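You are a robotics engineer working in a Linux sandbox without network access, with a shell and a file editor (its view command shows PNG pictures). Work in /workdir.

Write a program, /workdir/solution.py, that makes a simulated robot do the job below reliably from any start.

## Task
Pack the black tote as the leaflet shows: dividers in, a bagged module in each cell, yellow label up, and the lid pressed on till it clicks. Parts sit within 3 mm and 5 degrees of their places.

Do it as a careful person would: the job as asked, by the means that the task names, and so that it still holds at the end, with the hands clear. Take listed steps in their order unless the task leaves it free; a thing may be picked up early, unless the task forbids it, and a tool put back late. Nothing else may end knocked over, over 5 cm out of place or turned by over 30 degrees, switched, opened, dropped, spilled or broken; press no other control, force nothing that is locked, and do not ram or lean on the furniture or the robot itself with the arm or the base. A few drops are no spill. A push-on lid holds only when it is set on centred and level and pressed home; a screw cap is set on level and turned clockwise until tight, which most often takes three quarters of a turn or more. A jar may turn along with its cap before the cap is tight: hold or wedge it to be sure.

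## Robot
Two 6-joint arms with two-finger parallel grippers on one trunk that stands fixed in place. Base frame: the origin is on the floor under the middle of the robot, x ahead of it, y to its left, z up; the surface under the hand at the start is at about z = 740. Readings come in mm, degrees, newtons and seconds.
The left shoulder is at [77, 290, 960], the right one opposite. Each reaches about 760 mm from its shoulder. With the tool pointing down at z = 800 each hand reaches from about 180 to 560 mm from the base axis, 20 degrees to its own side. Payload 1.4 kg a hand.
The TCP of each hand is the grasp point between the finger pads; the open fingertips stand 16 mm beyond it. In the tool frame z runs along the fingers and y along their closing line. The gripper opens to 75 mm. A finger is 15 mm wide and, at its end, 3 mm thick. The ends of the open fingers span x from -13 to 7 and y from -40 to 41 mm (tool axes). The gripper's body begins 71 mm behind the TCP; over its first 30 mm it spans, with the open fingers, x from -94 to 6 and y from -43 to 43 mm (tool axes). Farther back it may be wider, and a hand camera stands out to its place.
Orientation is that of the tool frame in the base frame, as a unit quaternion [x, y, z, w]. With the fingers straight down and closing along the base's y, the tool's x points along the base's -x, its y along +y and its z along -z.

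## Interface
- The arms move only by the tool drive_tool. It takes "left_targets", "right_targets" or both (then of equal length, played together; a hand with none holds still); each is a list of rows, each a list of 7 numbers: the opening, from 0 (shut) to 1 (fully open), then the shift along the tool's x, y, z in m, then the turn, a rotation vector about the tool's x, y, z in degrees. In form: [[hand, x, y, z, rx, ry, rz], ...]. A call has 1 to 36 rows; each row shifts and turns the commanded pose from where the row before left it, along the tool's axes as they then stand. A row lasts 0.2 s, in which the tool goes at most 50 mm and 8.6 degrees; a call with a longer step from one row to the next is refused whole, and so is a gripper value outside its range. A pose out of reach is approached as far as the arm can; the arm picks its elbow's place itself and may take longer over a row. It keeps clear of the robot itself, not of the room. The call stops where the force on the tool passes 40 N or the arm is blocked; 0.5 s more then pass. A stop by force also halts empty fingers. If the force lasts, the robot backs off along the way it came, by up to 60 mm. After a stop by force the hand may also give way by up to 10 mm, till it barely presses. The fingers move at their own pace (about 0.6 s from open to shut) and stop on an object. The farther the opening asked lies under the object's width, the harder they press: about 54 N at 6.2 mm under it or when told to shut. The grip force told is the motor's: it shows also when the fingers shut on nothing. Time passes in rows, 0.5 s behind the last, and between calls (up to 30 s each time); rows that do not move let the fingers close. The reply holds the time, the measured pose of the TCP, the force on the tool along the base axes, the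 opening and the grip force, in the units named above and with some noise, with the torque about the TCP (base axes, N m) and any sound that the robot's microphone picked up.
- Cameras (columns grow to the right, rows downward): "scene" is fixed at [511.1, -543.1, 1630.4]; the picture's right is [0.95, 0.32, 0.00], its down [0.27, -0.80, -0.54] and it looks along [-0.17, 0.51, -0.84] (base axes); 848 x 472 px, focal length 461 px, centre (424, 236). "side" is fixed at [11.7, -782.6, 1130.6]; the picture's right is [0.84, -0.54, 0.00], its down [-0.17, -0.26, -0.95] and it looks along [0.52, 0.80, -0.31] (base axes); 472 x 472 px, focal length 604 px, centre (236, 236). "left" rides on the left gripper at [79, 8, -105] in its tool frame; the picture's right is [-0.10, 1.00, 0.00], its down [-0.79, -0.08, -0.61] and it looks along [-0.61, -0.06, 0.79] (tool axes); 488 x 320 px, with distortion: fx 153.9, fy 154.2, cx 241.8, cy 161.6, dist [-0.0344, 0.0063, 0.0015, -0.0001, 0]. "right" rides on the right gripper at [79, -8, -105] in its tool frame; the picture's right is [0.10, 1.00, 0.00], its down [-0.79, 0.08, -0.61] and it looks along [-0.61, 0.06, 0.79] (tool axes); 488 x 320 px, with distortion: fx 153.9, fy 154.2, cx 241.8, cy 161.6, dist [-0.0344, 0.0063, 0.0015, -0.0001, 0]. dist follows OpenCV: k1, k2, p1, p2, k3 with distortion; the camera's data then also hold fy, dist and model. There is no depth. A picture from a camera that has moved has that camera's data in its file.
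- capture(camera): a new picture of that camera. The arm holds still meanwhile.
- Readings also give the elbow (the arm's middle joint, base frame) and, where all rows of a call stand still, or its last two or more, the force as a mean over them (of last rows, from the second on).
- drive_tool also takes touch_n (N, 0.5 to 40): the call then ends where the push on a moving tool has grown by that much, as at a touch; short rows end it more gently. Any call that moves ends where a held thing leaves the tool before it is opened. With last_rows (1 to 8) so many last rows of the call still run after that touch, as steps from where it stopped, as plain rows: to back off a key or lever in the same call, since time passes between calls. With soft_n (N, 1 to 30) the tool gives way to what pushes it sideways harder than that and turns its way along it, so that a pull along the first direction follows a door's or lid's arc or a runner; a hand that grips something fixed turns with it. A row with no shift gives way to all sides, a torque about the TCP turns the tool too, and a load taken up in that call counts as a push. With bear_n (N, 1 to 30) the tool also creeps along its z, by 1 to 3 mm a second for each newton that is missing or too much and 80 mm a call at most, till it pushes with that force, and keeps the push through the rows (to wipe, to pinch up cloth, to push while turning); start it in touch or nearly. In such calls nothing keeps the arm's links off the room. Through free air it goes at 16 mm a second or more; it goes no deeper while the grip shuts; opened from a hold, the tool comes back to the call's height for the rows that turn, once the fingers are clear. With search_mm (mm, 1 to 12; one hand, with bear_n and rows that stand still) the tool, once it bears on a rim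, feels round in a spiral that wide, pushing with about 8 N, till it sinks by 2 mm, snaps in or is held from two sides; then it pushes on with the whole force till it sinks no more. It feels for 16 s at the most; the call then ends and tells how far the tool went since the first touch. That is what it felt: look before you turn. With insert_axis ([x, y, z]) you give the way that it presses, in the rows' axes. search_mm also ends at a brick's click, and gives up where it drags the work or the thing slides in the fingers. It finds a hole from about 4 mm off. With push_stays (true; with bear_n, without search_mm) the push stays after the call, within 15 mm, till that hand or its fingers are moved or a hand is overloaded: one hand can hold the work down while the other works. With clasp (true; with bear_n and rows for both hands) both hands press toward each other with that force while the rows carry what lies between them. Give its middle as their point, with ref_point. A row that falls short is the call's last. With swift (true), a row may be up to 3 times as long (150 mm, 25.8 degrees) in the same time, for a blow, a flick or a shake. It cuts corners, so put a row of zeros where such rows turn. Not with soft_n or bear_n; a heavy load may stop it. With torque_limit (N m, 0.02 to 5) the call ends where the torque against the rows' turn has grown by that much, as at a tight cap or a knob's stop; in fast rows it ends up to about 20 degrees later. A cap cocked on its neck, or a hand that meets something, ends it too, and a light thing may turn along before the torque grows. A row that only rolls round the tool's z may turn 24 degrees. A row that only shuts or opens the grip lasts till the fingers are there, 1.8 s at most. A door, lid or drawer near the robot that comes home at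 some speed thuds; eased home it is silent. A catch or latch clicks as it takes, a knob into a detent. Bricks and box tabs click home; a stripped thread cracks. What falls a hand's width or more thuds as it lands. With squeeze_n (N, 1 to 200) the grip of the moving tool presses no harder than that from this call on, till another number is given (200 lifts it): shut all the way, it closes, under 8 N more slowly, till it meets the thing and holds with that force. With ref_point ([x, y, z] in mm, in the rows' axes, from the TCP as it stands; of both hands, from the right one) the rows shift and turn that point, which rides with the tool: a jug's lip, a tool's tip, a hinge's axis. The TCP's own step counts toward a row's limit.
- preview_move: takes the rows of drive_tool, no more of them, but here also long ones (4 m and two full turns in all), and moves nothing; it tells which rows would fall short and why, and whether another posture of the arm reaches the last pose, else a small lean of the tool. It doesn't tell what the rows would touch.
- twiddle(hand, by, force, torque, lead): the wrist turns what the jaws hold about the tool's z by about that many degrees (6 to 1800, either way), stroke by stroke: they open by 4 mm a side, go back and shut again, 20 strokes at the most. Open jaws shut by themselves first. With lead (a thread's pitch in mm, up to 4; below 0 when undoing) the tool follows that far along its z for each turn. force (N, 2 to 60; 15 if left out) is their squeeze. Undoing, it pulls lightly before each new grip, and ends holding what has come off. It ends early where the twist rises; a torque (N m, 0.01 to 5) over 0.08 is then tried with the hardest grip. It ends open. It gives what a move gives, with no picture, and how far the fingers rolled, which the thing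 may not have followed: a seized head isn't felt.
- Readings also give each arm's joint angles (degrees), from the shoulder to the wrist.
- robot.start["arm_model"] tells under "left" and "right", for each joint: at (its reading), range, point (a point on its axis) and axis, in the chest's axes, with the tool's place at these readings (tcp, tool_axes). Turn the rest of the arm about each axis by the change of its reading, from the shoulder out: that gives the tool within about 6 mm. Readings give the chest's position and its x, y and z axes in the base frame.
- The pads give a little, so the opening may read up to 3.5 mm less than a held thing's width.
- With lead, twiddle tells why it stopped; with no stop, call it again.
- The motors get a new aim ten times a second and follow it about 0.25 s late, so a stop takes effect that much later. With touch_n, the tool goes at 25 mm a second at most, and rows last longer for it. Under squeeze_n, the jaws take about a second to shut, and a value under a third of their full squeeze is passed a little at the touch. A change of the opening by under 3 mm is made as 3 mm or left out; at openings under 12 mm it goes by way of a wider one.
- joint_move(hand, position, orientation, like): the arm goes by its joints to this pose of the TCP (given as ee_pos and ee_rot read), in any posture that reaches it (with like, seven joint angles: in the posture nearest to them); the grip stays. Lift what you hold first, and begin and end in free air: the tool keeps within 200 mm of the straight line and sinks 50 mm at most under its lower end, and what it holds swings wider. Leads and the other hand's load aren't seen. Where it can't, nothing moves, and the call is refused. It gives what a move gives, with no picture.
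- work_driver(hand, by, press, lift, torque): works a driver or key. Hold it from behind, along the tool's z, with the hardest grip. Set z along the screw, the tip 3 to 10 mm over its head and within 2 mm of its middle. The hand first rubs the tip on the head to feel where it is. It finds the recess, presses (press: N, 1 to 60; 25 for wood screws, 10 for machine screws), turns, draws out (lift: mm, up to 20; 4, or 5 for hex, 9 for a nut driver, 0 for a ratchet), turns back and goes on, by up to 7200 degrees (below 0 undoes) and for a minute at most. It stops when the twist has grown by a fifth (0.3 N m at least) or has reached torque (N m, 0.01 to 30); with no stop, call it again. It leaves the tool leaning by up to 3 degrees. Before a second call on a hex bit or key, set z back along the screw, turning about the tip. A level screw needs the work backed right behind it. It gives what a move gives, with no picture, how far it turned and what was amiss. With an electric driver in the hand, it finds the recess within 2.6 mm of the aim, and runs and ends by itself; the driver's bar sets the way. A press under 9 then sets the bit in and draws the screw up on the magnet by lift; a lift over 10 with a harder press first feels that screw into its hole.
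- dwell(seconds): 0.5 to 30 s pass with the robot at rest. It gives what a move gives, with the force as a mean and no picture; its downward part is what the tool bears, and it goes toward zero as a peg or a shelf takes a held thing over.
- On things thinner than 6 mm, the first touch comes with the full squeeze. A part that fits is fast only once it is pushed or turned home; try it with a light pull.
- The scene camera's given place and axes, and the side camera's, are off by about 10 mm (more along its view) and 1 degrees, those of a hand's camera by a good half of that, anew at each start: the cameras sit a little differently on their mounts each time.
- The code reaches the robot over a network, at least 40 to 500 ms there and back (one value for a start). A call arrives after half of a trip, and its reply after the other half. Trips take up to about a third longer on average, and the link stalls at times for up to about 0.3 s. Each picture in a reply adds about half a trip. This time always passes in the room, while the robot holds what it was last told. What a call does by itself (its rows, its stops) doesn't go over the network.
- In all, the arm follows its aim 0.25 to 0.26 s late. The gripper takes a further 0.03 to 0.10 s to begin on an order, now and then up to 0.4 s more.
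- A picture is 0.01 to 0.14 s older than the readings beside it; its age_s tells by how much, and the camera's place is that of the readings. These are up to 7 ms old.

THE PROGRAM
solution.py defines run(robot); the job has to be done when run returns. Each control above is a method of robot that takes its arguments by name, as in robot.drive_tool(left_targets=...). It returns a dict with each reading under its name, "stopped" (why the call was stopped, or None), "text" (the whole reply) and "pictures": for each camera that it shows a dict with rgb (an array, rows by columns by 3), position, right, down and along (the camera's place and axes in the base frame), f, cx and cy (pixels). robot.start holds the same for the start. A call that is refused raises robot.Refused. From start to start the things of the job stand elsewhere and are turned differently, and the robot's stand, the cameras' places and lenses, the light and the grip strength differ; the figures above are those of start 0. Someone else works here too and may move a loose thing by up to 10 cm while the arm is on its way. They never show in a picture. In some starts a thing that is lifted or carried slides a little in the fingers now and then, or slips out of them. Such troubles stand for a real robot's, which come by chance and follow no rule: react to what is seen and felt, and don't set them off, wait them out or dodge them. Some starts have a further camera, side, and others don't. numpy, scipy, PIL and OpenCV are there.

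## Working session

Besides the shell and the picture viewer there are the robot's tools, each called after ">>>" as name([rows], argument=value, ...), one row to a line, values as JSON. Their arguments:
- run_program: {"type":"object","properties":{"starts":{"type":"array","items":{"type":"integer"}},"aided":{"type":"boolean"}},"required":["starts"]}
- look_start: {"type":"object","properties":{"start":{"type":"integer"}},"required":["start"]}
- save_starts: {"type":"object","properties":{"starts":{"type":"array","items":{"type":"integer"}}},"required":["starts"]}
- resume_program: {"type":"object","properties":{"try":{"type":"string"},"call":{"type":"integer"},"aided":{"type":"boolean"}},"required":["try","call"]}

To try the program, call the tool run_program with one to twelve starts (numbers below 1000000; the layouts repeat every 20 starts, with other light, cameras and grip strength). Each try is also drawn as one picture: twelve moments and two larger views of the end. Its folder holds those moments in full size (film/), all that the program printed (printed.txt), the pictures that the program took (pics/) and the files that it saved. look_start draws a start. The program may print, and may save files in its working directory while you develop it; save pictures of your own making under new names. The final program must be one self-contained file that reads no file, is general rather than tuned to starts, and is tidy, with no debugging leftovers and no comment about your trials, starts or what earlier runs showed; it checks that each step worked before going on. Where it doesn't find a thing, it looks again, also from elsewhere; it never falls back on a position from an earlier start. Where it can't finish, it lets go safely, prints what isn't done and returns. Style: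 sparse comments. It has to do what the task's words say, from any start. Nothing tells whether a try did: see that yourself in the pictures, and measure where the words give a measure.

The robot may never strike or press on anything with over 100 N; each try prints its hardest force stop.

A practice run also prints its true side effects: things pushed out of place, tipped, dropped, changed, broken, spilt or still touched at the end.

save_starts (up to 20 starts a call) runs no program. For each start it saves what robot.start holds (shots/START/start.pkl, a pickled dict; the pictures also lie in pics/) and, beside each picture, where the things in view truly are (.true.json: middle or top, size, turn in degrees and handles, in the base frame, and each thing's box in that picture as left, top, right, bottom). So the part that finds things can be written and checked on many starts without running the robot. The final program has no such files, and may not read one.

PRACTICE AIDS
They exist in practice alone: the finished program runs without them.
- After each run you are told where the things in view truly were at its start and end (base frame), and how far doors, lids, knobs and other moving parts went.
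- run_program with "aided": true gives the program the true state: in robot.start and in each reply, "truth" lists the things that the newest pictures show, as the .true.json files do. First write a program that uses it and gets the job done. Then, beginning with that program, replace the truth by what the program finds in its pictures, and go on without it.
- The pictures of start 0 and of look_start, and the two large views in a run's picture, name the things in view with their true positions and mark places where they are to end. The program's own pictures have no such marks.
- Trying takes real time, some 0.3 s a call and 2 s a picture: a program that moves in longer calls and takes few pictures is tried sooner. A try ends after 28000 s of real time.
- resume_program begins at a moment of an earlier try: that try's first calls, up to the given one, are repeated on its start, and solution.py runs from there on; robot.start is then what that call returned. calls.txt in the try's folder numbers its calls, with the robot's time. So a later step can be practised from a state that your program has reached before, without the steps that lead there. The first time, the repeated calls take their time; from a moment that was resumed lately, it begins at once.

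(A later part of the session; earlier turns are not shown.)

```bash
cd /workdir && cat src/i_job.py
```

```text
# ---------------------------------------------------------------- the job

class Setback(Exception):
    """A step went wrong in a way that another try may mend."""


class Trouble(Exception):
    """Something that another try does not mend."""


class Packer:
    CLEAR = RIM + 18  # a part's underside over the tote

    def __init__(self, robot):
        self.scene = Scene(robot)
        self.robot = robot  # dev
        self.arms, self.watcher, self.views = self.scene.arms, None, []
        self.setbacks, self.failed = 0, []

    # moving

    def mind_grips(self):
        for part in [arm.held for arm in self.arms if arm.held and not arm.holds(arm.width)]:
            self.scene.lose(part)
            raise Setback(f'the {part.name} slipped out')

    def move(self, arm, *goals, **options):
        stop = arm.go(*goals, **options)
        self.mind_grips()
        return stop

    def travel(self, arm, goal, **options):
        """Goes to a pose by way of a height that clears all that is on the table."""
        for margin in 0.5, 5:
            over = [shift(z=max(0, self.scene.top + 20 - arm.lowest(T))) @ T for T in (arm.T, goal)]
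            if not self.move(arm, *over, goal, margin=margin, **options):
                return
        raise Setback(f'the {arm.hand} arm was stopped on its way')

    def park(self, arm):
        goal = shift(220, 400 * arm.side, 980) @ DOWN
        if arm is self.watcher:
            self.watcher = None
        if np.linalg.norm(arm.T[:3, 3] - goal[:3, 3]) > 40:
            self.travel(arm, goal)

    # looking

    def look(self, *arms):
        arms[0].rest()
        self.mind_grips()
        self.views = [arm.picture() for arm in arms if arm]
        found = self.scene.read(self.views)
        trace(self, found)  # dev
        return found

    def viewpoints(self, spot, height=360):
        """Hands and poses from which a camera looks down on a spot, the best first."""
        options = []
        for arm, swing in itertools.product(self.arms, (0, 35, -35)):
            heading = np.degrees(np.arctan2(spot[1] - 300 * arm.side, spot[0] - 60)) + swing
            for pitch in range(-8, 40, 4):
                eye = shift(*spot[:2], TABLE + height) @ turn(z=heading) @ shift(x=(30 - height) * np.tan(np.radians(pitch + 17)))
                goal = eye @ turn(y=-pitch) @ DOWN @ shift(*-arm.mount[:3, 3])
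                if arm.margin(goal) > 12 and not arm.held:
                    options.append((pitch + abs(swing) - 0.05 * spot[1] * arm.side, arm, goal))
                    break
        return [option[1:] for option in sorted(options, key=cheapest)]

    def visit(self, arm, goal):
        self.park(arm.other)
        self.travel(arm, shift(z=max(0, 930 - arm.T[2, 3])) @ arm.T)
        arm.opening, self.watcher = 0.2, None
        self.travel(arm, goal)
        return self.look(arm)

    def find(self, base, spot):
        """Searches for a thing that stands on the table: about this spot first, then all over."""
        self.scene.forget(base)
        for k, start in enumerate([spot, spot, (430, 0), (430, 260), (430, -260), (260, 0), (300, 330), (300, -330)]):
            for _ in range(2):
                options = [] if start is None else self.viewpoints(start)
                if options:
                    self.visit(*options[k % 2 % len(options)])
                    start = self.scene.search(self.views[0], base)
                if base in self.scene.known:
                    return
        raise Trouble(f'the {base.name} is not to be seen')

    def locate(self, part):
        """Searches for a part that has fallen or been moved: about where it was, then all over."""
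        scene = self.scene
        for spot, height in (part.last_seen, 260), (part.last_seen, 360), ((430, 0), 360), ((430, 280), 360), ((430, -280), 360):
            views = []
            for offset in (0, -100), (-20, 0), (70, 0), (0, 100):
                for arm, goal in self.viewpoints(np.add(spot, offset), height)[:1]:
                    self.visit(arm, goal)
                    views.append(self.views[0].kept())
            if len(views) > 1 and scene.retrieve(views, part, spot, height - 120):
                break
        else:
            return
        for (parts, seat), flip in itertools.product(self.steps(), FLIPS):
            off = twist(inv(scene.tote.T @ seat @ flip) @ part.T)
            if part in parts and part is not scene.lid and np.abs(off).max() < 6 and off[2] < 3.5 and not self.taken(seat):
                scene.lodge(part, scene.tote, inv(scene.tote.T) @ part.T, part.play)

    def survey(self):
        scene = self.scene
        if scene.known: return  # dev
        for arm in self.arms:
            views = []
            for x, y, yaw in (260, 200, 0), (230, 300, 35), (300, 230, -25), (220, 330, 10):
                arm.go(shift(x, y * arm.side, 950) @ turn(z=yaw * arm.side) @ turn(y=15) @ DOWN)
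                arm.rest()
                views.append(arm.picture())
                if len(views) > 1 and arm.find_fingers(views):
                    break
            else:
                raise Trouble(f'the {arm.hand} camera does not show its fingers')
        self.find(scene.nest, (480, -20))
        x, y = scene.nest.T[:2, 3]
        for base, spot in (scene.lid, (x - 180, y - 10)), (scene.bag_holder, (x - 50, y - 280)), (scene.card_holder, (x - 30, y + 270)):
            self.find(base, spot)

    def recover(self):
        """Finds again what has been lost from sight."""
        scene = self.scene
        for thing in scene.all:
            if thing not in scene.known:
                if getattr(thing, 'last_seen', None) is not None:
                    self.locate(thing)
                elif thing.parent is None:
                    self.find(thing, thing.T[:2, 3])

    def watch(self, arm, spot, busy, bearings=(25, 15, 35, 45)):
        """Stands a hand where its camera sees a spot from the side, clear of the other hand's poses."""
        other, options = np.vstack([apply(T, CORE) for T in busy]), []
        for distance, bearing, pitch in itertools.product(range(250, 391, 20), bearings, (15, 5, 28, -5)):
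            eye = shift(*spot[:2], 960) @ turn(z=-bearing * arm.side) @ shift(x=-distance)
            goal = eye @ turn(z=45 * arm.side) @ turn(y=-pitch) @ DOWN @ shift(*-arm.mount[:3, 3])
            berth = np.linalg.norm(apply(goal, CORE)[:, None] - other, axis=2).min()
            options.append((-min(arm.margin(goal), 6) - 0.3 * min(berth, 150 + 15 * (self.setbacks % 4)), goal))
        arm.opening = 0.2
        self.travel(arm, min(options, key=cheapest)[1])
        self.watcher = arm

    # fetching

    def sight(self, arm, part):
        """Makes sure that a part is where it is thought to be and, after a mishap, that its neighbours are."""
        scene, found = self.scene, self.look(arm)
        log('at part', tuple(found[part]), part.T[:3, 3])  # dev
        if share(found[part]) < 0.4:
            base = part.parent or part
            if base in scene.colours and share(found[base]) < 0.4 and self.setbacks % 2 == 0:
                scene.forget(base)
            else:
                scene.lose(part)
            raise Setback(f'the {part.name} is not where it was')
        for other in scene.known if self.setbacks % 2 else ():
            if other.solids[0].colour == part.colour and other.parent is not scene.tote and found[other][1] > 50 and share(found[other]) < 0.3:
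                scene.lose(other)
                raise Setback(f'a {other.name} has been knocked')

    def seize(self, arm, part, grip, goal):
        """Shuts the fingers on a part. Draws them back if they have not met it."""
        opening, edgewise = 75 * arm.opening, part.thickness < 8 < grip.width
        if arm.settle(goal @ shift(z=3 * edgewise), 1.3) < 8:
            arm.grip(0, squeeze_n=15 if edgewise else part.squeeze)
            log('gripped', arm.gap, arm.reply[arm.hand + '_finger_force'], arm.force, twist(inv(arm.T) @ part.T @ grip.pose))  # dev
            if arm.holds(grip.width):
                return True
            arm.grip(opening)
        arm.go(arm.T @ shift(z=-40), step=20)
        return False

    def pick(self, arm, part, grip, spare, meanwhile):
        def over(back, pivot=grip.pose[2, 3]):
            return leaned(arm, shift(*back * outward) @ part.T, grip.pose, pivot)[0]

        lodged = part.parent is not None
        outward = part.T[:3, 2] if lodged else -(part.T @ grip.pose)[:3, 2]
        arm.opening = min(grip.width + spare, 75) / 75
        self.failed.append((arm, over(0)))
        self.travel(arm, over(50))
        meanwhile()
        self.sight(arm, part)
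        arm.go(over(part.depth + 8), step=15)
        self.sight(arm, part)
        arm.settle(over(part.depth + 8), spare / 5)
        arm.go(over(0), step=8)
        # a leaning hand tips a standing module over its foot, so that it comes to lie flat between the fingers
        if not self.seize(arm, part, grip, over(0, 0) if part.parent is self.scene.bag_holder else over(0)):
            self.scene.lose(part)
            raise Setback(f'the fingers missed the {part.name}')
        self.failed.pop()
        self.scene.take(part, arm, grip.pose, grip.width)
        if not lodged and part.thickness < 8 and part.T[2, 2] > 0.95:  # aslant, it would jam between the holder's posts
            self.move(arm, self.aim(arm, squared(part.T)), step=10, rest=1)
        out = part.T @ shift(z=20) if lodged else shift(z=20) @ part.T
        self.move(arm, *[self.aim(arm, place) for place in (out, shift(z=max(0, self.CLEAR - out[2, 3])) @ out)], step=20)

    def hand_over(self, giver, grip):
        part, taker = giver.held, giver.other
        self.park(taker)
        self.travel(giver, meeting(giver, giver.grip_now, grip) @ inv(part.place))
        taker.opening = grip.opening / 75
        aside = max((shift(y=y, z=-80) for y in (120, -120)), key=lambda offset: taker.margin(part.T @ grip.pose @ offset))
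        for offsets, step in ([aside], 40), ([shift(z=-80), shift(z=-35)], 20), ([np.eye(4)], 8):
            stop = taker.go(*[part.T @ grip.pose @ offset for offset in offsets], step=step)
            found = self.look(giver, taker)
            log('meet', stop, tuple(found[part]), twist(inv(taker.T) @ part.T @ grip.pose))  # dev
            if stop or share(found[part]) < 0.3:
                taker.go(part.T @ grip.pose @ shift(z=-90), step=20)
                raise Setback('the hands did not meet')
        if not self.seize(taker, part, grip, part.T @ grip.pose):
            raise Setback(f'the {taker.hand} hand missed the {part.name}')
        opening = giver.grip_now.opening
        self.scene.take(part, taker, grip.pose, grip.width)
        giver.grip(opening)
        giver.go(giver.T @ shift(z=-70), step=20)
        self.park(giver)

    def aim(self, arm, place, pivot=0):
        return leaned(arm, place, inv(arm.held.place), pivot)[0]

    def plan(self, parts, seat):
        """A route for one of these parts, and how far to open for it. Fallen ones come first; at last a finger may edge its way in."""
        at_hand = [part for part in parts if part in self.scene.known]
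        fallen = [part for part in at_hand if part.parent is None]
        for some, spare, least in (fallen, 21, 2), (at_hand, 21, 2), (at_hand, 8, 1), (at_hand, 8, -6):
            route = some and Planner(self.scene, some, seat, self.watcher, self.failed, spare, least).route()
            if route:
                return route, spare
        raise Trouble(f'the {parts[0].name} is {"out of reach" if at_hand else "lost"}')

    def fetch(self, parts, seat):
        """Brings one of these parts over a seat, in view of the other hand. Gives the arm, and the seat turned to suit."""
        scene, watching = self.scene, False
        for _ in range(5):
            parts = [arm.held for arm in self.arms if arm.held] or parts
            route, spare = self.plan(parts, seat)
            _, part, ((arm, grip), *later), k = route
            log('plan', part.name, route[0], *[(a.hand, g.pose[:3, 3], twist(g.pose @ DOWN)[3:]) for a, g in route[2]])  # dev
            goal = scene.tote.T @ seat @ FLIPS[k]
            busy = [leaned(arm, raised(goal, z), grip.pose)[0] for z in (self.CLEAR, RIB_TOP, goal[2, 3])]
            if not arm.held:
                watching = not later and (part.T - goal)[1, 3] * arm.side > 150
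                if not watching or self.watcher is not arm.other:
                    self.park(arm.other)
                if self.watcher is arm:
                    self.park(arm)
                self.pick(arm, part, grip, spare, lambda: watching and self.watch(arm.other, goal[:3, 3], busy))
            elif later:
                self.hand_over(arm, later[0][1])
                watching = False
            if arm.held and not later:
                if not watching:
                    self.park(arm.other)
                self.travel(arm, self.aim(arm, raised(goal, self.CLEAR)), step=30)
                if not watching:
                    self.watch(arm.other, goal[:3, 3], busy)
                return arm, seat @ FLIPS[k]
        raise Setback(f'the {parts[0].name} does not get into a hand that can place it')

    # placing

    def check(self, arm, seat):
        """Makes sure that the held part and the tote are both seen."""
        scene, part = self.scene, arm.held
        for _ in range(2):
            found = self.look(arm, self.watcher)
            log('held', tuple(found[part]), tuple(found[scene.tote]), 'off', twist(inv(scene.tote.T @ seat) @ part.T))  # dev
            tote_seen = share(found[scene.tote]) > 0.5 or part is scene.lid
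            if tote_seen and share(found[part]) > 0.4:
                return
            self.move(arm, shift(z=6) @ arm.T)
        if not tote_seen:
            scene.forget(scene.nest)
        raise Setback(f'the {part.name} and the tote are not seen together')

    def steer(self, arm, seat, z):
        """The tool's pose with the held part above its seat. A leaning module points at it, as far as its cell lets it."""
        sunk = max(0, CARD_TOP - z)
        pointing = np.maximum(sunk - 3.6 / np.sin(np.radians(np.abs(LEANS) + 0.01)), -min(sunk, 10))
        return self.aim(arm, raised(self.scene.tote.T @ seat, z), pointing if arm.held in self.scene.modules else sunk / 2)

    def miss(self, arm, seat, z):
        part = arm.held
        miss = twist(inv(part.T) @ self.steer(arm, seat, z) @ part.place)
        log('  cen', miss)  # dev
        return np.linalg.norm(miss * [1, 1, 0.5, 0.3, 0.3, part.length / 115])

    def line_up(self, arm, seat, within, heights):
        """Brings the held part straight above its seat, between two heights, till a look bears that out."""
        def height():
            return np.clip(arm.held.T[2, 3], *heights)

        for looks in range(5):
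            for _ in range(5):
                if self.miss(arm, seat, height()) < within:
                    break
                self.move(arm, self.steer(arm, seat, height() - arm.behind), rest=2, gain=(0.6, 0.6, 0))
            self.check(arm, seat)
            if self.miss(arm, seat, height()) < within + 0.15 * (1 + looks):
                break

    def lower(self, arm, seat, z, stride=6):
        """Lowers the held part step by step, steering it. Tells whether it got there."""
        part = arm.held
        for _ in range(50):
            if part.T[2, 3] < z + 1.5:
                return True
            aim = part.T[2, 3] - arm.behind - np.clip(part.T[2, 3] - z, 2, stride)
            stop = self.move(arm, self.steer(arm, seat, aim), step=stride / 2 + 1, gain=(0.35, 0.35, 0))
            log('  low', twist(inv(self.scene.tote.T @ seat) @ part.T), arm.force, arm.behind)  # dev
            if stop or arm.behind > 16:
                break
        self.move(arm, arm.T, gain=(0, 0, 0))
        return False

    def insert(self, parts, seat):
        scene = self.scene
        arm, seat = self.fetch(parts, seat)
        part = arm.held
        gap, spare = (24, 5.5) if part in scene.modules else (11, 3)
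        self.check(arm, seat)
        self.lower(arm, seat, RIM + 4, 8)
        self.line_up(arm, seat, 0.8 if part.thickness < 8 else 1.5, (RIM, RIM + 12))
        if not self.lower(arm, seat, CARD_TOP - 12):
            self.move(arm, self.aim(arm, raised(part.T, RIM + 8)), step=20)
            raise Setback(f'the {part.name} does not go in')
        self.check(arm, seat)
        end = spare + next(z for z in np.arange(FLOOR - 2, RIM + 60) if room(scene, self.steer(arm, seat, z), gap + 3) > 0.5)
        if not self.lower(arm, seat, end):
            end = part.T[2, 3] + 3
        if part in scene.modules:
            self.line_up(arm, seat, 0.65, (end - 1, end + 1.5))
        log('release', end, twist(inv(scene.tote.T @ seat) @ part.T), arm.force, room(scene, arm.T, gap))  # dev
        arm.grip(gap)
        log('opened', arm.gap, twist(inv(scene.tote.T @ seat) @ part.T))  # dev
        if arm.gap < gap - 1.2:
            arm.grip(gap - 3.1)
        grasp, held = inv(part.place), part.T
        scene.lodge(part, scene.tote, seat, part.play)
        arm.go(leaned(arm, shift(z=25) @ held, grasp, part.height)[0], step=12)
        arm.opening = 0.6 if room(scene, arm.T, 45) > 3 else arm.opening
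        arm.go(leaned(arm, raised(held, max(RIM - 15, held[2, 3] + 28)), grasp, part.height)[0], step=20)
        self.look(arm, self.watcher)
        found = scene.landed(self.views, part)
        trace(self, found, True)  # dev
        off = twist(inv(seat) @ part.place)
        log('PLACED', part.name, tuple(found[part]), off)  # dev
        if share(found[part]) < 0.25 or off[2] > 3.5:
            scene.lose(part)
            raise Setback(f'the {part.name} is not seen in its seat')

    def close(self, seat):
        scene, lid = self.scene, self.scene.lid
        arm, seat = self.fetch([lid], seat)
        arm.clicked = False
        for _ in range(3):
            self.check(arm, seat)
            self.lower(arm, seat, RIM + 5, 6)
            for bearings in (80, 70, 90), (25, 15, 35, 45):
                self.watch(arm.other, lid.centre, [arm.T], bearings)
                self.line_up(arm, seat, 0.6, (RIM + 3, RIM + 10))
            self.lower(arm, seat, RIM - 12, 4)
            self.check(arm, seat)
            if lid.T[2, 3] < RIM - 3:
                break
            self.move(arm, self.aim(arm, raised(lid.T, RIM + 10)), step=10)
        else:
            raise Setback('the lid does not go over the rim')
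        rest = arm.T
        for depth in range(12, 160, 6):
            stop = arm.go(shift(z=-depth) @ rest, step=6, gain=(0, 0, 0))
            log('press', stop, twist(inv(scene.tote.T @ seat) @ lid.T), arm.force)  # dev
            if stop or arm.force[2] > 37 or arm.clicked:
                break
        arm.go(shift(z=-3) @ rest, step=10)
        if not arm.clicked:
            raise Setback('the lid did not click')
        arm.grip(30)
        scene.lodge(lid, scene.tote, seat, lid.play)
        arm.go(shift(z=45) @ rest, step=20)
        found = self.look(arm, self.watcher)
        log('LID', arm.clicked, tuple(found[lid]), twist(inv(seat) @ lid.place))  # dev
        if share(found[lid]) < 0.3:
            scene.lose(lid)
            raise Trouble('the lid clicked, but is not seen on the tote')

    # the whole

    def taken(self, seat):
        return any(np.linalg.norm((part.place - seat)[:3, 3]) < 10 and abs(part.place[:3, 0] @ seat[:3, 0]) > 0.9
                   for part in self.scene.contents(self.scene.tote))

    def steps(self):
        scene, floor = self.scene, shift(z=FLOOR - TABLE)
        yield [scene.short], floor @ turn(z=90)
        for y in -31, 0, 31:
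            yield scene.longs, floor @ shift(y=y)
        for side, y in itertools.product((1, -1), (-46.5, -15.5, 15.5, 46.5)):  # an outer cell has a rib in its inner corner
            yield scene.modules, floor @ shift(side * (45.1 if abs(y) > 31 else 44.5), y)
        yield [scene.lid], shift(z=62)

    def pack(self):
        scene = self.scene
        self.survey()
        for parts, seat in self.steps():
            self.setbacks, self.failed = 0, []
            while not self.taken(seat):
                try:
                    self.recover()
                    if parts[0] is scene.lid:
                        self.close(seat)
                    elif not self.taken(seat):
                        self.insert([part for part in parts if part.parent is not scene.tote], seat)
                    snapshot(self)  # dev
                except Setback as setback:
                    log('SETBACK', setback)  # dev
                    self.setbacks += 1
                    if self.setbacks == 12:
                        raise Trouble(setback) from None
                    print(f'{setback}; trying again')

    def let_go(self, arm):
        """Sets what a hand holds down on the freest patch of the table."""
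        others = np.array([thing.T[:2, 3] for thing in self.scene.known if thing is not arm.held])
        spots = corners(range(-200, 41, 40), range(-440, 441, 40), (0,)) + self.scene.nest.T[:3, 3] * [1, 1, 0]
        low = shift(*-arm.held.centre[:2], TABLE + 3 - arm.lowest(arm.T)) @ arm.T

        def freedom(spot):
            return min(np.linalg.norm(others - spot[:2], axis=1).min(), 220) + 10 * min(arm.margin(shift(*spot) @ low), 3)

        self.park(arm.other)
        self.travel(arm, shift(*max(spots, key=freedom)) @ low, step=20)
        arm.grip(min(arm.width + 25, 75))
        self.scene.lose(arm.held)
        arm.go(arm.T @ shift(z=-40), step=20)

    def leave(self):
        """Empties the hands and takes them clear of the tote."""
        for arm in sorted(self.arms, key=lambda arm: not arm.held):
            with contextlib.suppress(Setback):
                if arm.held:
                    self.let_go(arm)
            with contextlib.suppress(Setback):
                self.park(arm)

    def report(self):
        missing = collections.Counter(parts[0].name for parts, seat in self.steps() if not self.taken(seat))
        if missing:
            print('Not in place:', ', '.join(f'{count} x {name}' for name, count in missing.items()))
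        else:
            print('The tote is packed and its lid has clicked.')


def run(robot):
    packer = Packer(robot)
    try:
        packer.pack()
    except Exception as trouble:
        print(f'Cannot go on: {trouble}')
    packer.report()
    packer.leave()
```

```bash
cd /workdir && cat dev/m_meddle.py; echo ------; cat dev/m_try.py; echo ------; cat dev/rec.py; echo -----; python3 dev/drops.py runs/032* | tail -30
```

```text
def meddle(job):
    rng = np.random.default_rng(int(abs(job.robot.start['left_ee_pos'][0]) * 10) + 1); sc = job.scene
    steps, pick, dropped, pack = list(job.steps()), job.pick, set(), job.pack
    state = {}
    def dropping(arm, part, *a):
        pick(arm, part, *a)
        if state['k'] in dropped: return
        dropped.add(state['k']); variant = rng.choice([0, 0, 0, 1, 2]); log('MEDDLE', part.name, variant)
        if variant == 0: arm.go(shift(z=-rng.uniform(5, 25)) @ arm.T)
        if variant == 1: arm.go(arm.T @ shift(y=14) @ turn(z=8))
        if variant == 2:
            others = np.array([t.T[:2, 3] for t in sc.known if t is not part]); low = shift(*-part.centre[:2]) @ arm.T
            spot = max(corners(range(280, 481, 40), range(-400, 401, 40), (0,)), key=lambda s: min(np.linalg.norm(others - s[:2], axis=1).min(), 190) + 10 * min(arm.margin(shift(*s) @ low), 10) - 0.05 * np.linalg.norm(s[:2] - part.centre[:2]))
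            job.park(arm.other); job.travel(arm, shift(*spot) @ low @ turn(x=6))
        arm.grip(arm.width + 12); job.mind_grips()
    job.pick = dropping
    def packing():
        for k in (0, 2, 1, 6, 9, 5, 12):
            state['k'] = k; job.steps = lambda: [steps[k]]
            try: pack()
            except Trouble as e:
                print('STEP', k, 'FAILED', e); log('STEP', k, 'FAILED', e); job.leave()
                for t in sc.all:
                    if getattr(t, 'last_seen', None) is not None: t.last_seen, t.parent = None, sc.bag_holder
    job.pack = packing
------


def run(robot):
    robot = Recorder(robot)
    job = resumed(robot, open('/workdir/tmp/from').read().strip()) if robot.start['t'] > 1 else Packer(robot)
    try:
        globals().get('meddle', lambda job: None)(job)
        job.pack()
    except Exception as e:
        import traceback
        print(repr(e)[:200]); log(traceback.format_exc()[-900:])
        robot.dwell(seconds=1); job.look(*job.arms); robot.capture(camera='scene')
    job.report(); job.leave(); robot.save()
------


class Recorder:
    def __init__(self, robot):
        self.robot, self.start, self.Refused = robot, robot.start, robot.Refused
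        self.log, self.base = [('start', robot.start)], 0

    def __getattr__(self, name):
        def call(**kw):
            reply = getattr(self.robot, name)(**kw)
            self.log.append(((name, kw), reply))
            if name != 'capture':
                extra = [l for l in reply['text'].split('\n') if not l.startswith(('t:', 'left_', 'right_', 'chest', 'stops so far')) and 'joints allow' not in l]
                if extra: log('   TEXT', len(self.log) - 1, ' | '.join(extra)[:300])
            return reply
        return call

    def save(self):
        import pickle
        pickle.dump(self.log, open('log.pkl', 'wb'))
        pickle.dump(TRACE, open('trace.pkl', 'wb'))
        open('log.txt', 'w').write('\n'.join(LINES) + '\n')


LINES, TRACE = [], []


def log(*a):
    f = lambda x: '[' + ' '.join('%.1f' % v for v in x) + ']' if isinstance(x, np.ndarray) else '%.2f' % x if isinstance(x, (float, np.floating)) else '(' + ','.join(f(v) for v in x) + ')' if isinstance(x, tuple) else str(x)
    LINES.append('p%d ' % (len(TRACE) - 1) + ' '.join(f(x) for x in a))


def trace(job, found, again=False):
    sc = job.scene
    if again: del TRACE[-len(job.views):]
    for k, view in enumerate(job.views):
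        arm = view.camera.parent
        TRACE.append(dict(call=len(job.robot.log) - len(job.views) + k, hand=arm.hand,
                          arms={a.hand: (a.camera.place, a.offsets.place, a.sag.place, a.shoulder.place, a.slack.copy()) for a in sc.arms},
                          things=[(sc.all.index(t), t.T, getattr(t.parent, 'hand', None), tuple(map(int, found[t]))) for t in sc.known]))


SNAPS = {}


def registry(sc):
    return sc.all + [x for a in sc.arms for x in (a, a.shoulder, a.offsets, a.sag, a.camera)] + [None]


def snapshot(job):
    import pickle
    sc = job.scene; R = registry(sc)
    reply = job.robot.dwell(seconds=0.5)
    for a in sc.arms: a.note(reply)
    n = job.robot.base + len(job.robot.log) - 1
    SNAPS[n] = dict(things={i: (x.place, R.index(x.parent) if hasattr(x, 'parent') else None, getattr(x, 'leeway', None)) for i, x in enumerate(R) if hasattr(x, 'place')},
                    members=[R.index(m) for m in sc.belief.members], cov=sc.belief.cov.copy(), watcher=R.index(job.watcher), t=reply['t'],
                    arms=[(a.opening, R.index(a.held), a.slack.copy(), a.aimed, a.width) for a in sc.arms], seen={i: x.last_seen for i, x in enumerate(R) if hasattr(x, 'last_seen')})
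    log('SNAP', n, reply['t'])
    pickle.dump(SNAPS, open('snaps.pkl', 'wb'))


def resumed(robot, run):
    """A Packer in the state that an earlier try had at this moment."""
    import pickle
    now = robot.start
    n, S = min(pickle.load(open(f'/workdir/runs/{run}/snaps.pkl', 'rb')).items(), key=lambda kv: abs(kv[1]['t'] - now['t']))
    robot.start = pickle.load(open(f'/workdir/runs/{run}/log.pkl', 'rb'))[0][1]
    robot.log = [('start', robot.start), (('dwell', {}), now)]; robot.base = n - 1
    job = Packer(robot); sc = job.scene; R = registry(sc)
    for a in sc.arms: a.note(now)
    for i, (place, parent, leeway) in S['things'].items():
        R[i].place = place
        if parent is not None: R[i].parent, R[i].leeway = R[parent], leeway
    sc.belief.members, sc.belief.cov, job.watcher = [R[i] for i in S['members']], S['cov'], R[S['watcher']]
    for a, (o, h, s, aimed, *w) in zip(sc.arms, S['arms']): a.opening, a.held, a.slack, a.solved, a.aimed, a.width = o, R[h], s, None, aimed, (w or [0])[0]
    for i, x in S.get('seen', {}).items(): R[i].last_seen = x
    return job
-----
inner 24 (outward +) esterr, at release, drop, end, end esterr
 mean [-0.19 -0.01  0.21  0.04  0.04  0.    0.25  0.04  0.01 -0.05 16.46] 
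 std  [0.48 0.53 0.54 0.58 0.54 0.5  0.72 0.64 0.57 0.42 5.1 ]
outer 24 (outward +) esterr, at release, drop, end, end esterr
 mean [ 0.05  0.   -0.67  0.58  0.71  0.08  0.04  0.67  0.2   0.05 24.88] 
 std  [0.49 0.51 1.31 0.57 1.88 0.28 1.   0.62 0.94 0.51 3.54]
```

```bash
cd /workdir && cat src/a_head.py src/b_kinematics.py src/c_shapes.py src/c_things.py src/f_arm.py
```

```text
"""Packs the transit tote: short divider, three long dividers, eight bagged modules, lid."""
import collections
import contextlib
import functools
import itertools
import re

import cv2
import numpy as np
from scipy.spatial import ConvexHull
from scipy.spatial.transform import Rotation

TABLE = 740.0
SIDE = {'left': 1, 'right': -1}


# ---------------------------------------------------------------- poses (4 x 4, mm and degrees)

def pose(p=(0, 0, 0), rot=(0, 0, 0)):
    T = np.eye(4)
    T[:3, :3] = rot if np.ndim(rot) == 2 else Rotation.from_rotvec(rot, degrees=True).as_matrix()
    T[:3, 3] = p
    return T


def shift(x=0.0, y=0.0, z=0.0):
    return pose((x, y, z))


def turn(x=0.0, y=0.0, z=0.0):
    return pose(rot=(x, y, z))


def inv(T):
    return pose(-T[:3, :3].T @ T[:3, 3], T[:3, :3].T)


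def apply(T, points):
    return np.asarray(points, float) @ T[:3, :3].T + T[:3, 3]


def twist(T):
    """Shift and rotation vector of a pose, as six numbers."""
    return np.r_[T[:3, 3], Rotation.from_matrix(T[:3, :3]).as_rotvec(degrees=True)]


def lever(T):
    """Turns a small twist of a frame into that of one fixed at T in it."""
    back, arm = T[:3, :3].T, np.radians(np.cross(np.eye(3), T[:3, 3]).T)
    return np.block([[back, back @ arm], [0 * back, back]])


def yaw_of(T):
    return np.degrees(np.arctan2(T[1, 0], T[0, 0]))


def unit(v):
    return v / np.maximum(np.linalg.norm(v, axis=-1, keepdims=True), 1e-9)


def raised(T, z):
    return shift(z=z - T[2, 3]) @ T


def squared(T):
    """The pose turned about its origin till its steepest axis is upright."""
    axis = np.abs(T[2, :3]).argmax()
    normal = T[:3, axis] * np.sign(T[2, axis])
    return pose(T[:3, 3], turn(*np.degrees(np.cross(normal, (0, 0, 1))))[:3, :3] @ T[:3, :3])


def cheapest(option):
    return option[0]


DOWN = turn(y=180)



def camera_pose(picture):
    axes = np.array([picture['right'], picture['down'], picture['along']]).T
    return pose(picture['position'], Rotation.from_matrix(axes).as_matrix())


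# ---------------------------------------------------------------- arm geometry

LOW = np.array([-148.0, -88, 31, -88, 2, -118])  # the elbow is kept from going straight
HIGH = np.array([173.0, 118, 175, 88, 178, 118])
UPPER_ARM, FOREARM, BEND = 264.0, np.hypot(245, 60), np.degrees(np.arctan2(60, 245))


def forward(side, q):
    """The tool's pose at these joint angles, and its twist for one degree of each joint."""
    points = np.array([[60, 0, 960], [80, 0, 960], [80, 0, 1224], [325, 0, 1284], [325, 0, 1210], [325, 0, 1210.0]])
    points[:, 1] = 300 * side
    axes = np.array([[0, 0, -side], [0, 1, 0], [0, 1, 0], [0, 1, 0], [side, 0, 0], [0, 0, side]], float)
    chain = np.eye(4)
    for j, angle in enumerate(q - np.array([0, 0, 90, 90, 90, 0])):
        step = shift(*points[j]) @ turn(*axes[j] * angle) @ shift(*-points[j])
        points[j], axes[j] = apply(chain, points[j]), chain[:3, :3] @ axes[j]
        chain = chain @ step
    T = chain @ shift(281, 300 * side, 1043.7) @ DOWN
    moves = np.radians(np.cross(axes, T[:3, 3] - points))
    return T, np.hstack([moves @ T[:3, :3], axes @ T[:3, :3]]).T


def inverse(side, T):
    """Joint angles for one or many poses. Beyond the arm's length the elbow's angle goes on falling."""
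    x, y, z = T[..., :3, 0], T[..., :3, 1], T[..., :3, 2]
    wrist = T[..., :3, 3] - 44 * x - 166.3 * z - [60, 300 * side, 960]
    heading = np.arctan2(wrist[..., 1], wrist[..., 0])
    out = np.stack([np.cos(heading), np.sin(heading), 0 * heading], -1)
    tilt = np.arctan2((z * out).sum(-1), -z[..., 2])
    u = (wrist * out).sum(-1) - 20 - 74 * np.sin(tilt)
    w = wrist[..., 2] + 74 * np.cos(tilt)
    cosine = (u * u + w * w - UPPER_ARM ** 2 - FOREARM ** 2) / (2 * UPPER_ARM * FOREARM)
    elbow = np.arccos(np.clip(cosine, -1, 1))
    shoulder = np.arctan2(u, w) - np.arctan2(FOREARM * np.sin(elbow), UPPER_ARM + FOREARM * np.cos(elbow))
    axis = out * np.cos(tilt)[..., None] + np.sin(tilt)[..., None] * [0, 0, 1]
    q = np.degrees(np.stack([-side * heading, shoulder, elbow - np.maximum(cosine - 1, 0), np.pi - tilt - shoulder - elbow,
                             side * np.arcsin(np.cross(out, z)[..., 2]),
                             side * np.arctan2(-(y * axis).sum(-1), -(x * axis).sum(-1))], -1))
    return q + [0, 0, BEND, -BEND, 90, 0]


def leeway_of(q):
    """Degrees left to the nearest joint limit."""
    return np.minimum(q - LOW, HIGH - q).min(-1)

# ---------------------------------------------------------------- shapes

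class Solid:
    """A convex body of one colour. Its outline is fitted to pictures unless it is only in the way."""

    def __init__(self, points, colour, outline=True, opaque=True):
        hull = ConvexHull(points)
        self.colour, self.outline, self.opaque = colour, outline, opaque
        self.points = hull.points[hull.vertices]
        self.middle = self.points.mean(0)
        self.radius = np.linalg.norm(self.points - self.middle, axis=1).max()
        self.planes, face = np.unique(hull.equations.round(5) + 0.0, axis=0, return_inverse=True)
        face = face.ravel()
        edges = [(*np.delete(corners, k), face[i], face[j])
                 for i, corners in enumerate(hull.simplices)
                 for k, j in enumerate(hull.neighbors[i]) if face[i] < face[j]]
        edges = np.array(edges)
        self.ends, self.faces = hull.points[edges[:, :2]], edges[:, 2:]

    def silhouette(self, eye):
        front = self.planes[:, :3] @ eye + self.planes[:, 3] > 0
        return self.ends[front[self.faces[:, 0]] != front[self.faces[:, 1]]]

    def facing(self, eye):
        """Whether a flat solid on a body's face is seen from outside, and not edge on."""
        axis = np.ptp(self.points, axis=0).argmin()
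        return unit(eye - self.middle)[axis] * np.sign(self.middle[axis]) > 0.25

    def cone(self, eye):
        """A ray can meet it only if it gets this far toward its middle."""
        clear = np.sum((self.middle - eye) ** 2) - self.radius ** 2
        return np.sqrt(clear) if clear > 0 else -np.inf

    def depth(self, eye, rays):
        """How far along each ray it is entered; infinite where it is missed."""
        gap = self.planes[:, :3] @ eye + self.planes[:, 3]
        rate = rays @ self.planes[:, :3].T
        t = -gap / np.where(np.abs(rate) < 1e-9, 1e-9, rate)
        near = np.where(rate < 0, t, -np.inf).max(1)
        far = np.where(rate >= 0, t, np.inf).min(1)
        return np.where((near < far) & (far > 0), np.maximum(near, 0), np.inf)

    def distance(self, points):
        return (points @ self.planes[:, :3].T + self.planes[:, 3]).max(-1)


def corners(xs, ys, zs):
    xs, ys, zs = [(-v, v) if np.isscalar(v) else v for v in (xs, ys, zs)]
    return np.array(list(itertools.product(xs, ys, zs)), float)


def box(xs, ys, zs, colour, **options):
    return Solid(corners(xs, ys, zs), colour, **options)


def rounded_box(x, y, zs, radius, colour, **options):
    angles = np.radians([0, 30, 60, 90])
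    return Solid(np.vstack([corners(x - radius * (1 - np.cos(a)), y - radius * (1 - np.sin(a)), zs) for a in angles]), colour, **options)


class Thing:
    """Solids at a place in the room, or in the frame of a parent: a holder, the tote or a hand."""

    def __init__(self, name='', solids=(), parent=None, place=np.eye(4), leeway=(1, 1, 0, 0, 0, 0.6)):
        self.name, self.solids, self.parent, self.place = name, solids, parent, place
        self.leeway = np.array(leeway, float)

    @property
    def T(self):
        return self.place if self.parent is None else self.parent.T @ self.place

    def nudge(self, step):
        self.place = self.place @ pose(step[:3], step[3:])


def clearance(points, things):
    gaps = [100]
    for thing in things:
        local = apply(inv(thing.T), points)
        gaps += [solid.distance(local).min() for solid in thing.solids if solid.opaque]
    return min(gaps)


def moved(solids, T):
    return [Solid(apply(T, s.points), s.colour, s.outline, s.opaque) for s in solids]


def card(length):
    points = np.vstack([corners(length / 2, 1.5, (22, 52)), corners(length / 2 - 3.5, 1.5, (0,))])
    return [Solid(points, 'card'), box(length / 2, 1.5, (51.99, 52.05), 'card top')]


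def bagged_module(radius=4.3):
    cut = 0.29 * radius
    insets = [*itertools.permutations((0, radius, radius)), *itertools.permutations((cut, cut, radius))]
    points = np.vstack([corners(39 - a, 10.5 - b, (c, 58 - c)) for a, b, c in set(insets)])
    labels = [box(21.9, 5.35, (57.99, 58.05), 'label')] + [box(22, (10.49 * s, 10.55 * s), (38.8, 51.4), 'label') for s in (1, -1)]
    return [Solid(points, 'bag')] + labels


@functools.lru_cache(64)
def finger_pair(gap):
    # z, thickness, back edge's x, inner face's y
    sections = [(16, 2.6, -3.2, 0), (4.6, 5.3, -13, -0.2), (-8.8, 7.4, -25.4, 0.5), (-42.8, 21.3, -57.5, 3), (-52, 24, -94, 3), (-68, 27, -94, 3)]
    solids = []
    for side in (1, -1):
        rings = [corners((back, 6.7), side * (gap / 2 + np.array([inner, thick])), (z,)) for z, thick, back, inner in sections]
        solids += [Solid(np.vstack(pair), 'finger', outline=k < 3) for k, pair in enumerate(zip(rings, rings[1:]))]
    return solids


# Origins lie in the middle of the underside, with x along the length.
FLOOR, CARD_TOP, RIB_TOP, RIM = TABLE + np.array([7, 59, 62, 71])
TOTE = ([rounded_box(92.3, 63.3, (18, 70.6), 3.8, 'black', opaque=False), box(42.4, (63.49, 63.55), (33, 49), 'label')]
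        + [box((89.5 * s, 92.2 * s), 60.5, (3, 70.5), 'black', outline=False) for s in (1, -1)]
        + [box(89.5, (60.5 * s, 63.2 * s), (3, 70.5), 'black', outline=False) for s in (1, -1)]
        + [box(89.5, 60.5, (3, 6.5), 'black', outline=False)])
NEST = [box(108.2, 79, (0, 3), 'grey')]
LID = [box(96, 67, (0, 12), 'blue'), box(30, 6, (12, 37), 'blue', outline=False)]
CARD_HOLDER = [box(70, 74, (0, 6), 'grey')] + [box((36 * s, 50 * s), 62, (6, 22), 'grey', outline=False) for s in (1, -1)]
BAG_HOLDER = [box(101, 101, (0, 5), 'black')] + [box(95, (y - 14, y + 14), (5, 15), 'black', outline=False) for y in (-81, -27, 27, 81)]
MODULE = bagged_module()
PALM = [box((-94, 9), 52, (-105, -62), 'finger'), box((-80, -8), 36, (-200, -100), 'finger')]
CAMERA = [box((62, 98), 26, (-125, -88), 'finger')]
SURROUNDINGS = [box(900, 900, (-100, 0), ''), box(500, (-700, -510), (0, 900), ''),
                Solid(np.vstack([corners((110, 400), 330, (0,)), corners((205, 400), 330, (265,))]), '')]


# ---------------------------------------------------------------- arms

class Offsets:
    """What the joints truly have beyond their readings."""

    def __init__(self):
        self.place = np.zeros(6)

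    def nudge(self, step):
        self.place = self.place + step


class Arm:
    """Moves a tool to true poses, by way of what has been learnt of its readings' errors."""

    SAG = np.array([1.6, 1.6, 1.6, 0.4, 0.4, 0.4])
    PLAY = np.array([0.4, 0.4, 0.3, 0.08, 0.08, 0.08])

    def __init__(self, robot, hand, belief):
        self.robot, self.hand, self.side, self.belief = robot, hand, SIDE[hand], belief
        self.offsets, self.sag, self.camera = Offsets(), Thing(), Thing(parent=self)
        self.fingers = Thing('fingers', parent=self)
        self.nominal = shift(60, 300 * self.side, 960)
        self.shoulder, self.slack = Thing(place=self.nominal), np.zeros(6)
        self.opening, self.held, self.width, self.other, self.clicked = 1.0, None, 0, None, False
        belief.add(self.shoulder, [7, 5, 6, 0.5, 1.4, 0.5])
        belief.add(self.offsets, [1.0, 1.5, 1.0, 2.3, 1.6, 2.6])
        belief.add(self.sag, self.SAG)
        belief.add(self.camera, [4, 4, 6, 0.5, 0.5, 0.5])
        self.q = self.angles(robot.start)
        self.note(robot.start)
        self.aimed = self.read
        self.mount = self.camera.place = inv(self.read) @ camera_pose(robot.start['pictures'][hand])
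        self.gains = white_balance(robot.start['pictures'][hand])

    def angles(self, reply):
        return np.delete(reply[self.hand + '_joint angles'], 2)

    def note(self, reply):
        self.reply = reply
        self.read = pose(reply[self.hand + '_ee_pos'], Rotation.from_quat(reply[self.hand + '_ee_rot']).as_matrix())
        self.gap = reply[self.hand + '_finger_gap']
        self.force = np.array(reply[self.hand + '_force'])
        travel = np.linalg.norm(self.angles(reply) - self.q)
        self.slack[0] = np.clip(self.slack[0] - (self.angles(reply) - self.q)[0], -0.11, 0.11)
        self.q = self.angles(reply)
        if travel > 0.15:
            kept = np.exp(-travel / 120)
            self.sag.place = pose(*(kept * twist(self.sag.place)).reshape(2, 3))
            self.belief.fade(self.sag, kept, np.hypot(self.SAG * np.sqrt(1 - kept ** 2), self.PLAY))
        self.bare, self.solved = inv(forward(self.side, self.q)[0]), None
        self.fingers.solids = finger_pair(self.gap)

    @property
    def T(self):
        if self.solved is not self.offsets.place:
            self.solved = self.offsets.place
            self.chain, self.jacobian = forward(self.side, self.q + self.solved + self.slack)
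        return self.shoulder.place @ inv(self.nominal) @ self.read @ self.bare @ self.chain @ self.sag.place

    def joints_for(self, T):
        T = self.nominal @ inv(self.shoulder.place) @ T @ inv(self.sag.place)
        return inverse(self.side, T) - self.offsets.place - self.slack

    def margin(self, T):
        return leeway_of(self.joints_for(T))

    def lowest(self, T):
        """The height of the lowest corner of the hand and of what it holds."""
        points = [solid.points for solid in self.fingers.solids + CAMERA + PALM]
        if self.held:
            points.append(apply(self.held.place, self.held.solids[0].points))
        return apply(T, np.vstack(points))[:, 2].min()

    def reading_for(self, T):
        return self.read @ self.bare @ forward(self.side, self.joints_for(T))[0]

    def drive(self, poses, gain=(0.4, 0.4, 0.2), **options):
        """Plays these readings as rows. Tells why the arm stopped early, if it did.

        Friction leaves the arm a little off its aim; the gain is the share of that which the next move makes up for.
        """
        steps = [twist(inv(a) @ b) for a, b in zip([self.aimed, *poses], poses)]
        rows = [[float(v) for v in (self.opening, *step[:3] / 1000, *step[3:])] for step in steps]
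        elbow = self.q[2]
        for first in range(0, len(rows), 36):
            reply = self.robot.drive_tool(**{self.hand + '_targets': rows[first:first + 36]}, **options)
            self.note(reply)
            self.clicked |= bool(re.search('heard:.*(snap|click)', reply['text']))
            stop = reply['stopped'] or 'out of reach' in reply['text']
            if stop:
                break
        # to and from a stretched arm, the hand takes longer to get where it is read
        if min(elbow, self.q[2]) < 50 and abs(elbow - self.q[2]) > 5:
            self.rest(1)
        end = self.read if stop else poses[-1]
        self.aimed = shift(*gain * (self.read - end)[:3, 3]) @ end @ turn(*gain[0] * twist(inv(end) @ self.read)[3:])
        return stop

    @property
    def behind(self):
        """How far the hand is kept above its aim."""
        return self.read[2, 3] - self.aimed[2, 3]

    def drawn_in(self, reading, margin):
        """A reading, moved toward the shoulder to keep the joints from their limits; where that is no help, the wrist gives."""
        heading = np.radians(-self.side * inverse(self.side, reading)[0])
        options = np.repeat(reading[None], 200, 0)
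        options[:, :2, 3] -= np.arange(200)[:, None] * [np.cos(heading), np.sin(heading)]
        q = inverse(self.side, options)
        best = q[np.argmax(np.minimum(leeway_of(q), margin) - 0.05 * np.arange(200))]
        return forward(self.side, np.clip(best, LOW + margin, HIGH - margin))[0]

    def path(self, goals, step, least):
        """Straight lines for the grasp point, as far as the joints allow; nothing dips while the wrist turns."""
        poses = [self.aimed]
        for goal in goals:
            start, end = poses[-1], self.drawn_in(self.reading_for(goal), least)
            q0, q1 = inverse(self.side, start), inverse(self.side, end)
            a, b = forward(self.side, q0)[0], forward(self.side, q1)[0]
            floor, margin = min(self.lowest(start), self.lowest(end)), np.clip(min(leeway_of(q0), leeway_of(q1)) - 1, least, 9)
            count = 1
            for _ in range(12):
                line = []
                for s in np.arange(1, count + 1) / count:
                    slip = (1 - s) * twist(inv(a) @ start)[3:] + s * twist(inv(b) @ end)[3:]
                    T = forward(self.side, q0 + s * (q1 - q0))[0] @ turn(*slip)
                    T[:3, 3] = (1 - s) * start[:3, 3] + s * end[:3, 3]
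                    line.append(self.drawn_in(shift(z=max(0, floor - self.lowest(T))) @ T, margin))
                moves = np.array([twist(inv(u) @ v) for u, v in zip([start, *line], line)])
                excess = (np.linalg.norm(moves.reshape(-1, 2, 3), axis=2) / [step, min(8, step / 3)]).max()
                if excess <= 1:
                    break
                count = min(int(count * excess) + 1, 150)
            poses += line
        return poses[1:]

    def go(self, *goals, step=40, rest=0, margin=0.5, **options):
        poses = self.path(goals, step, margin)
        return self.drive(poses + poses[-1:] * max(rest, len(poses) > 4), **options)

    def settle(self, goal, within):
        """Takes out what friction has left of the way to a pose, without leaning on anything. Gives the distance left."""
        pushed = 0
        for _ in range(5):
            miss = twist(inv(self.T) @ goal)
            pushed += max(0, miss[2])
            if np.linalg.norm(miss * [1, 1, 0.6, 1.5, 1.5, 1.5]) < within or pushed > 25 or self.go(goal, step=20, gain=(0.6, 0.6, 0.6)):
                break
        return np.linalg.norm((self.T - goal)[:3, 3])

    def grip(self, gap, **options):
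        self.opening = gap / 75
        self.drive([self.aimed] * 2, gain=(0, 0, 0), **options)

    @property
    def grip_now(self):
        return Grip(inv(self.held.place), self.width)

    def holds(self, width):
        return abs(self.gap - width + 0.8) < 1.7 + 0.03 * width

    def picture(self):
        return self.masked(View(self.robot.capture(camera=self.hand)['pictures'][self.hand], self.camera))

    def rest(self, seconds=0.5):
        """Lets both arms come to rest, and takes their readings."""
        reply = self.robot.dwell(seconds=seconds)
        self.note(reply)
        self.other.note(reply)

    def masked(self, view):
        view.hidden = {key: np.zeros(view.rgb.shape[:2], np.float32) for key in (False, True)}
        view.hide(PALM, self.T, 3, in_hand=True)
        view.hide(self.fingers.solids, self.T, 2)
        view.hide(self.other.fingers.solids + PALM + CAMERA, self.other.T, 3, in_hand=True)
        if self.held:
            view.hide(self.held.solids, self.held.T, 4)
        return view

    def find_fingers(self, views):
        """Learns from the fingers' outline, before any backgrounds, how the camera sits on the hand."""
        self.camera.place = self.mount
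        across, axes = np.arange(-12, 12.1, 2), self.camera.T[:3, :3]
        shifts = corners(across, across, np.arange(-27, 27.1, 3)) @ axes.T
        best = best_shift([self.masked(view) for view in views], self.fingers, [self.fingers], shifts, 1.5)[1]
        self.camera.place = self.mount @ shift(*-best @ axes)
        self.belief.add(self.camera, [2, 2, 4, 0.5, 0.5, 0.5])
        found = self.belief.fit([(self.masked(view), self.fingers) for view in views], [self.fingers])
        log('fingers', tuple(found[self.fingers]), twist(inv(self.mount) @ self.camera.place))  # dev
        return share(found[self.fingers]) > 0.55
```

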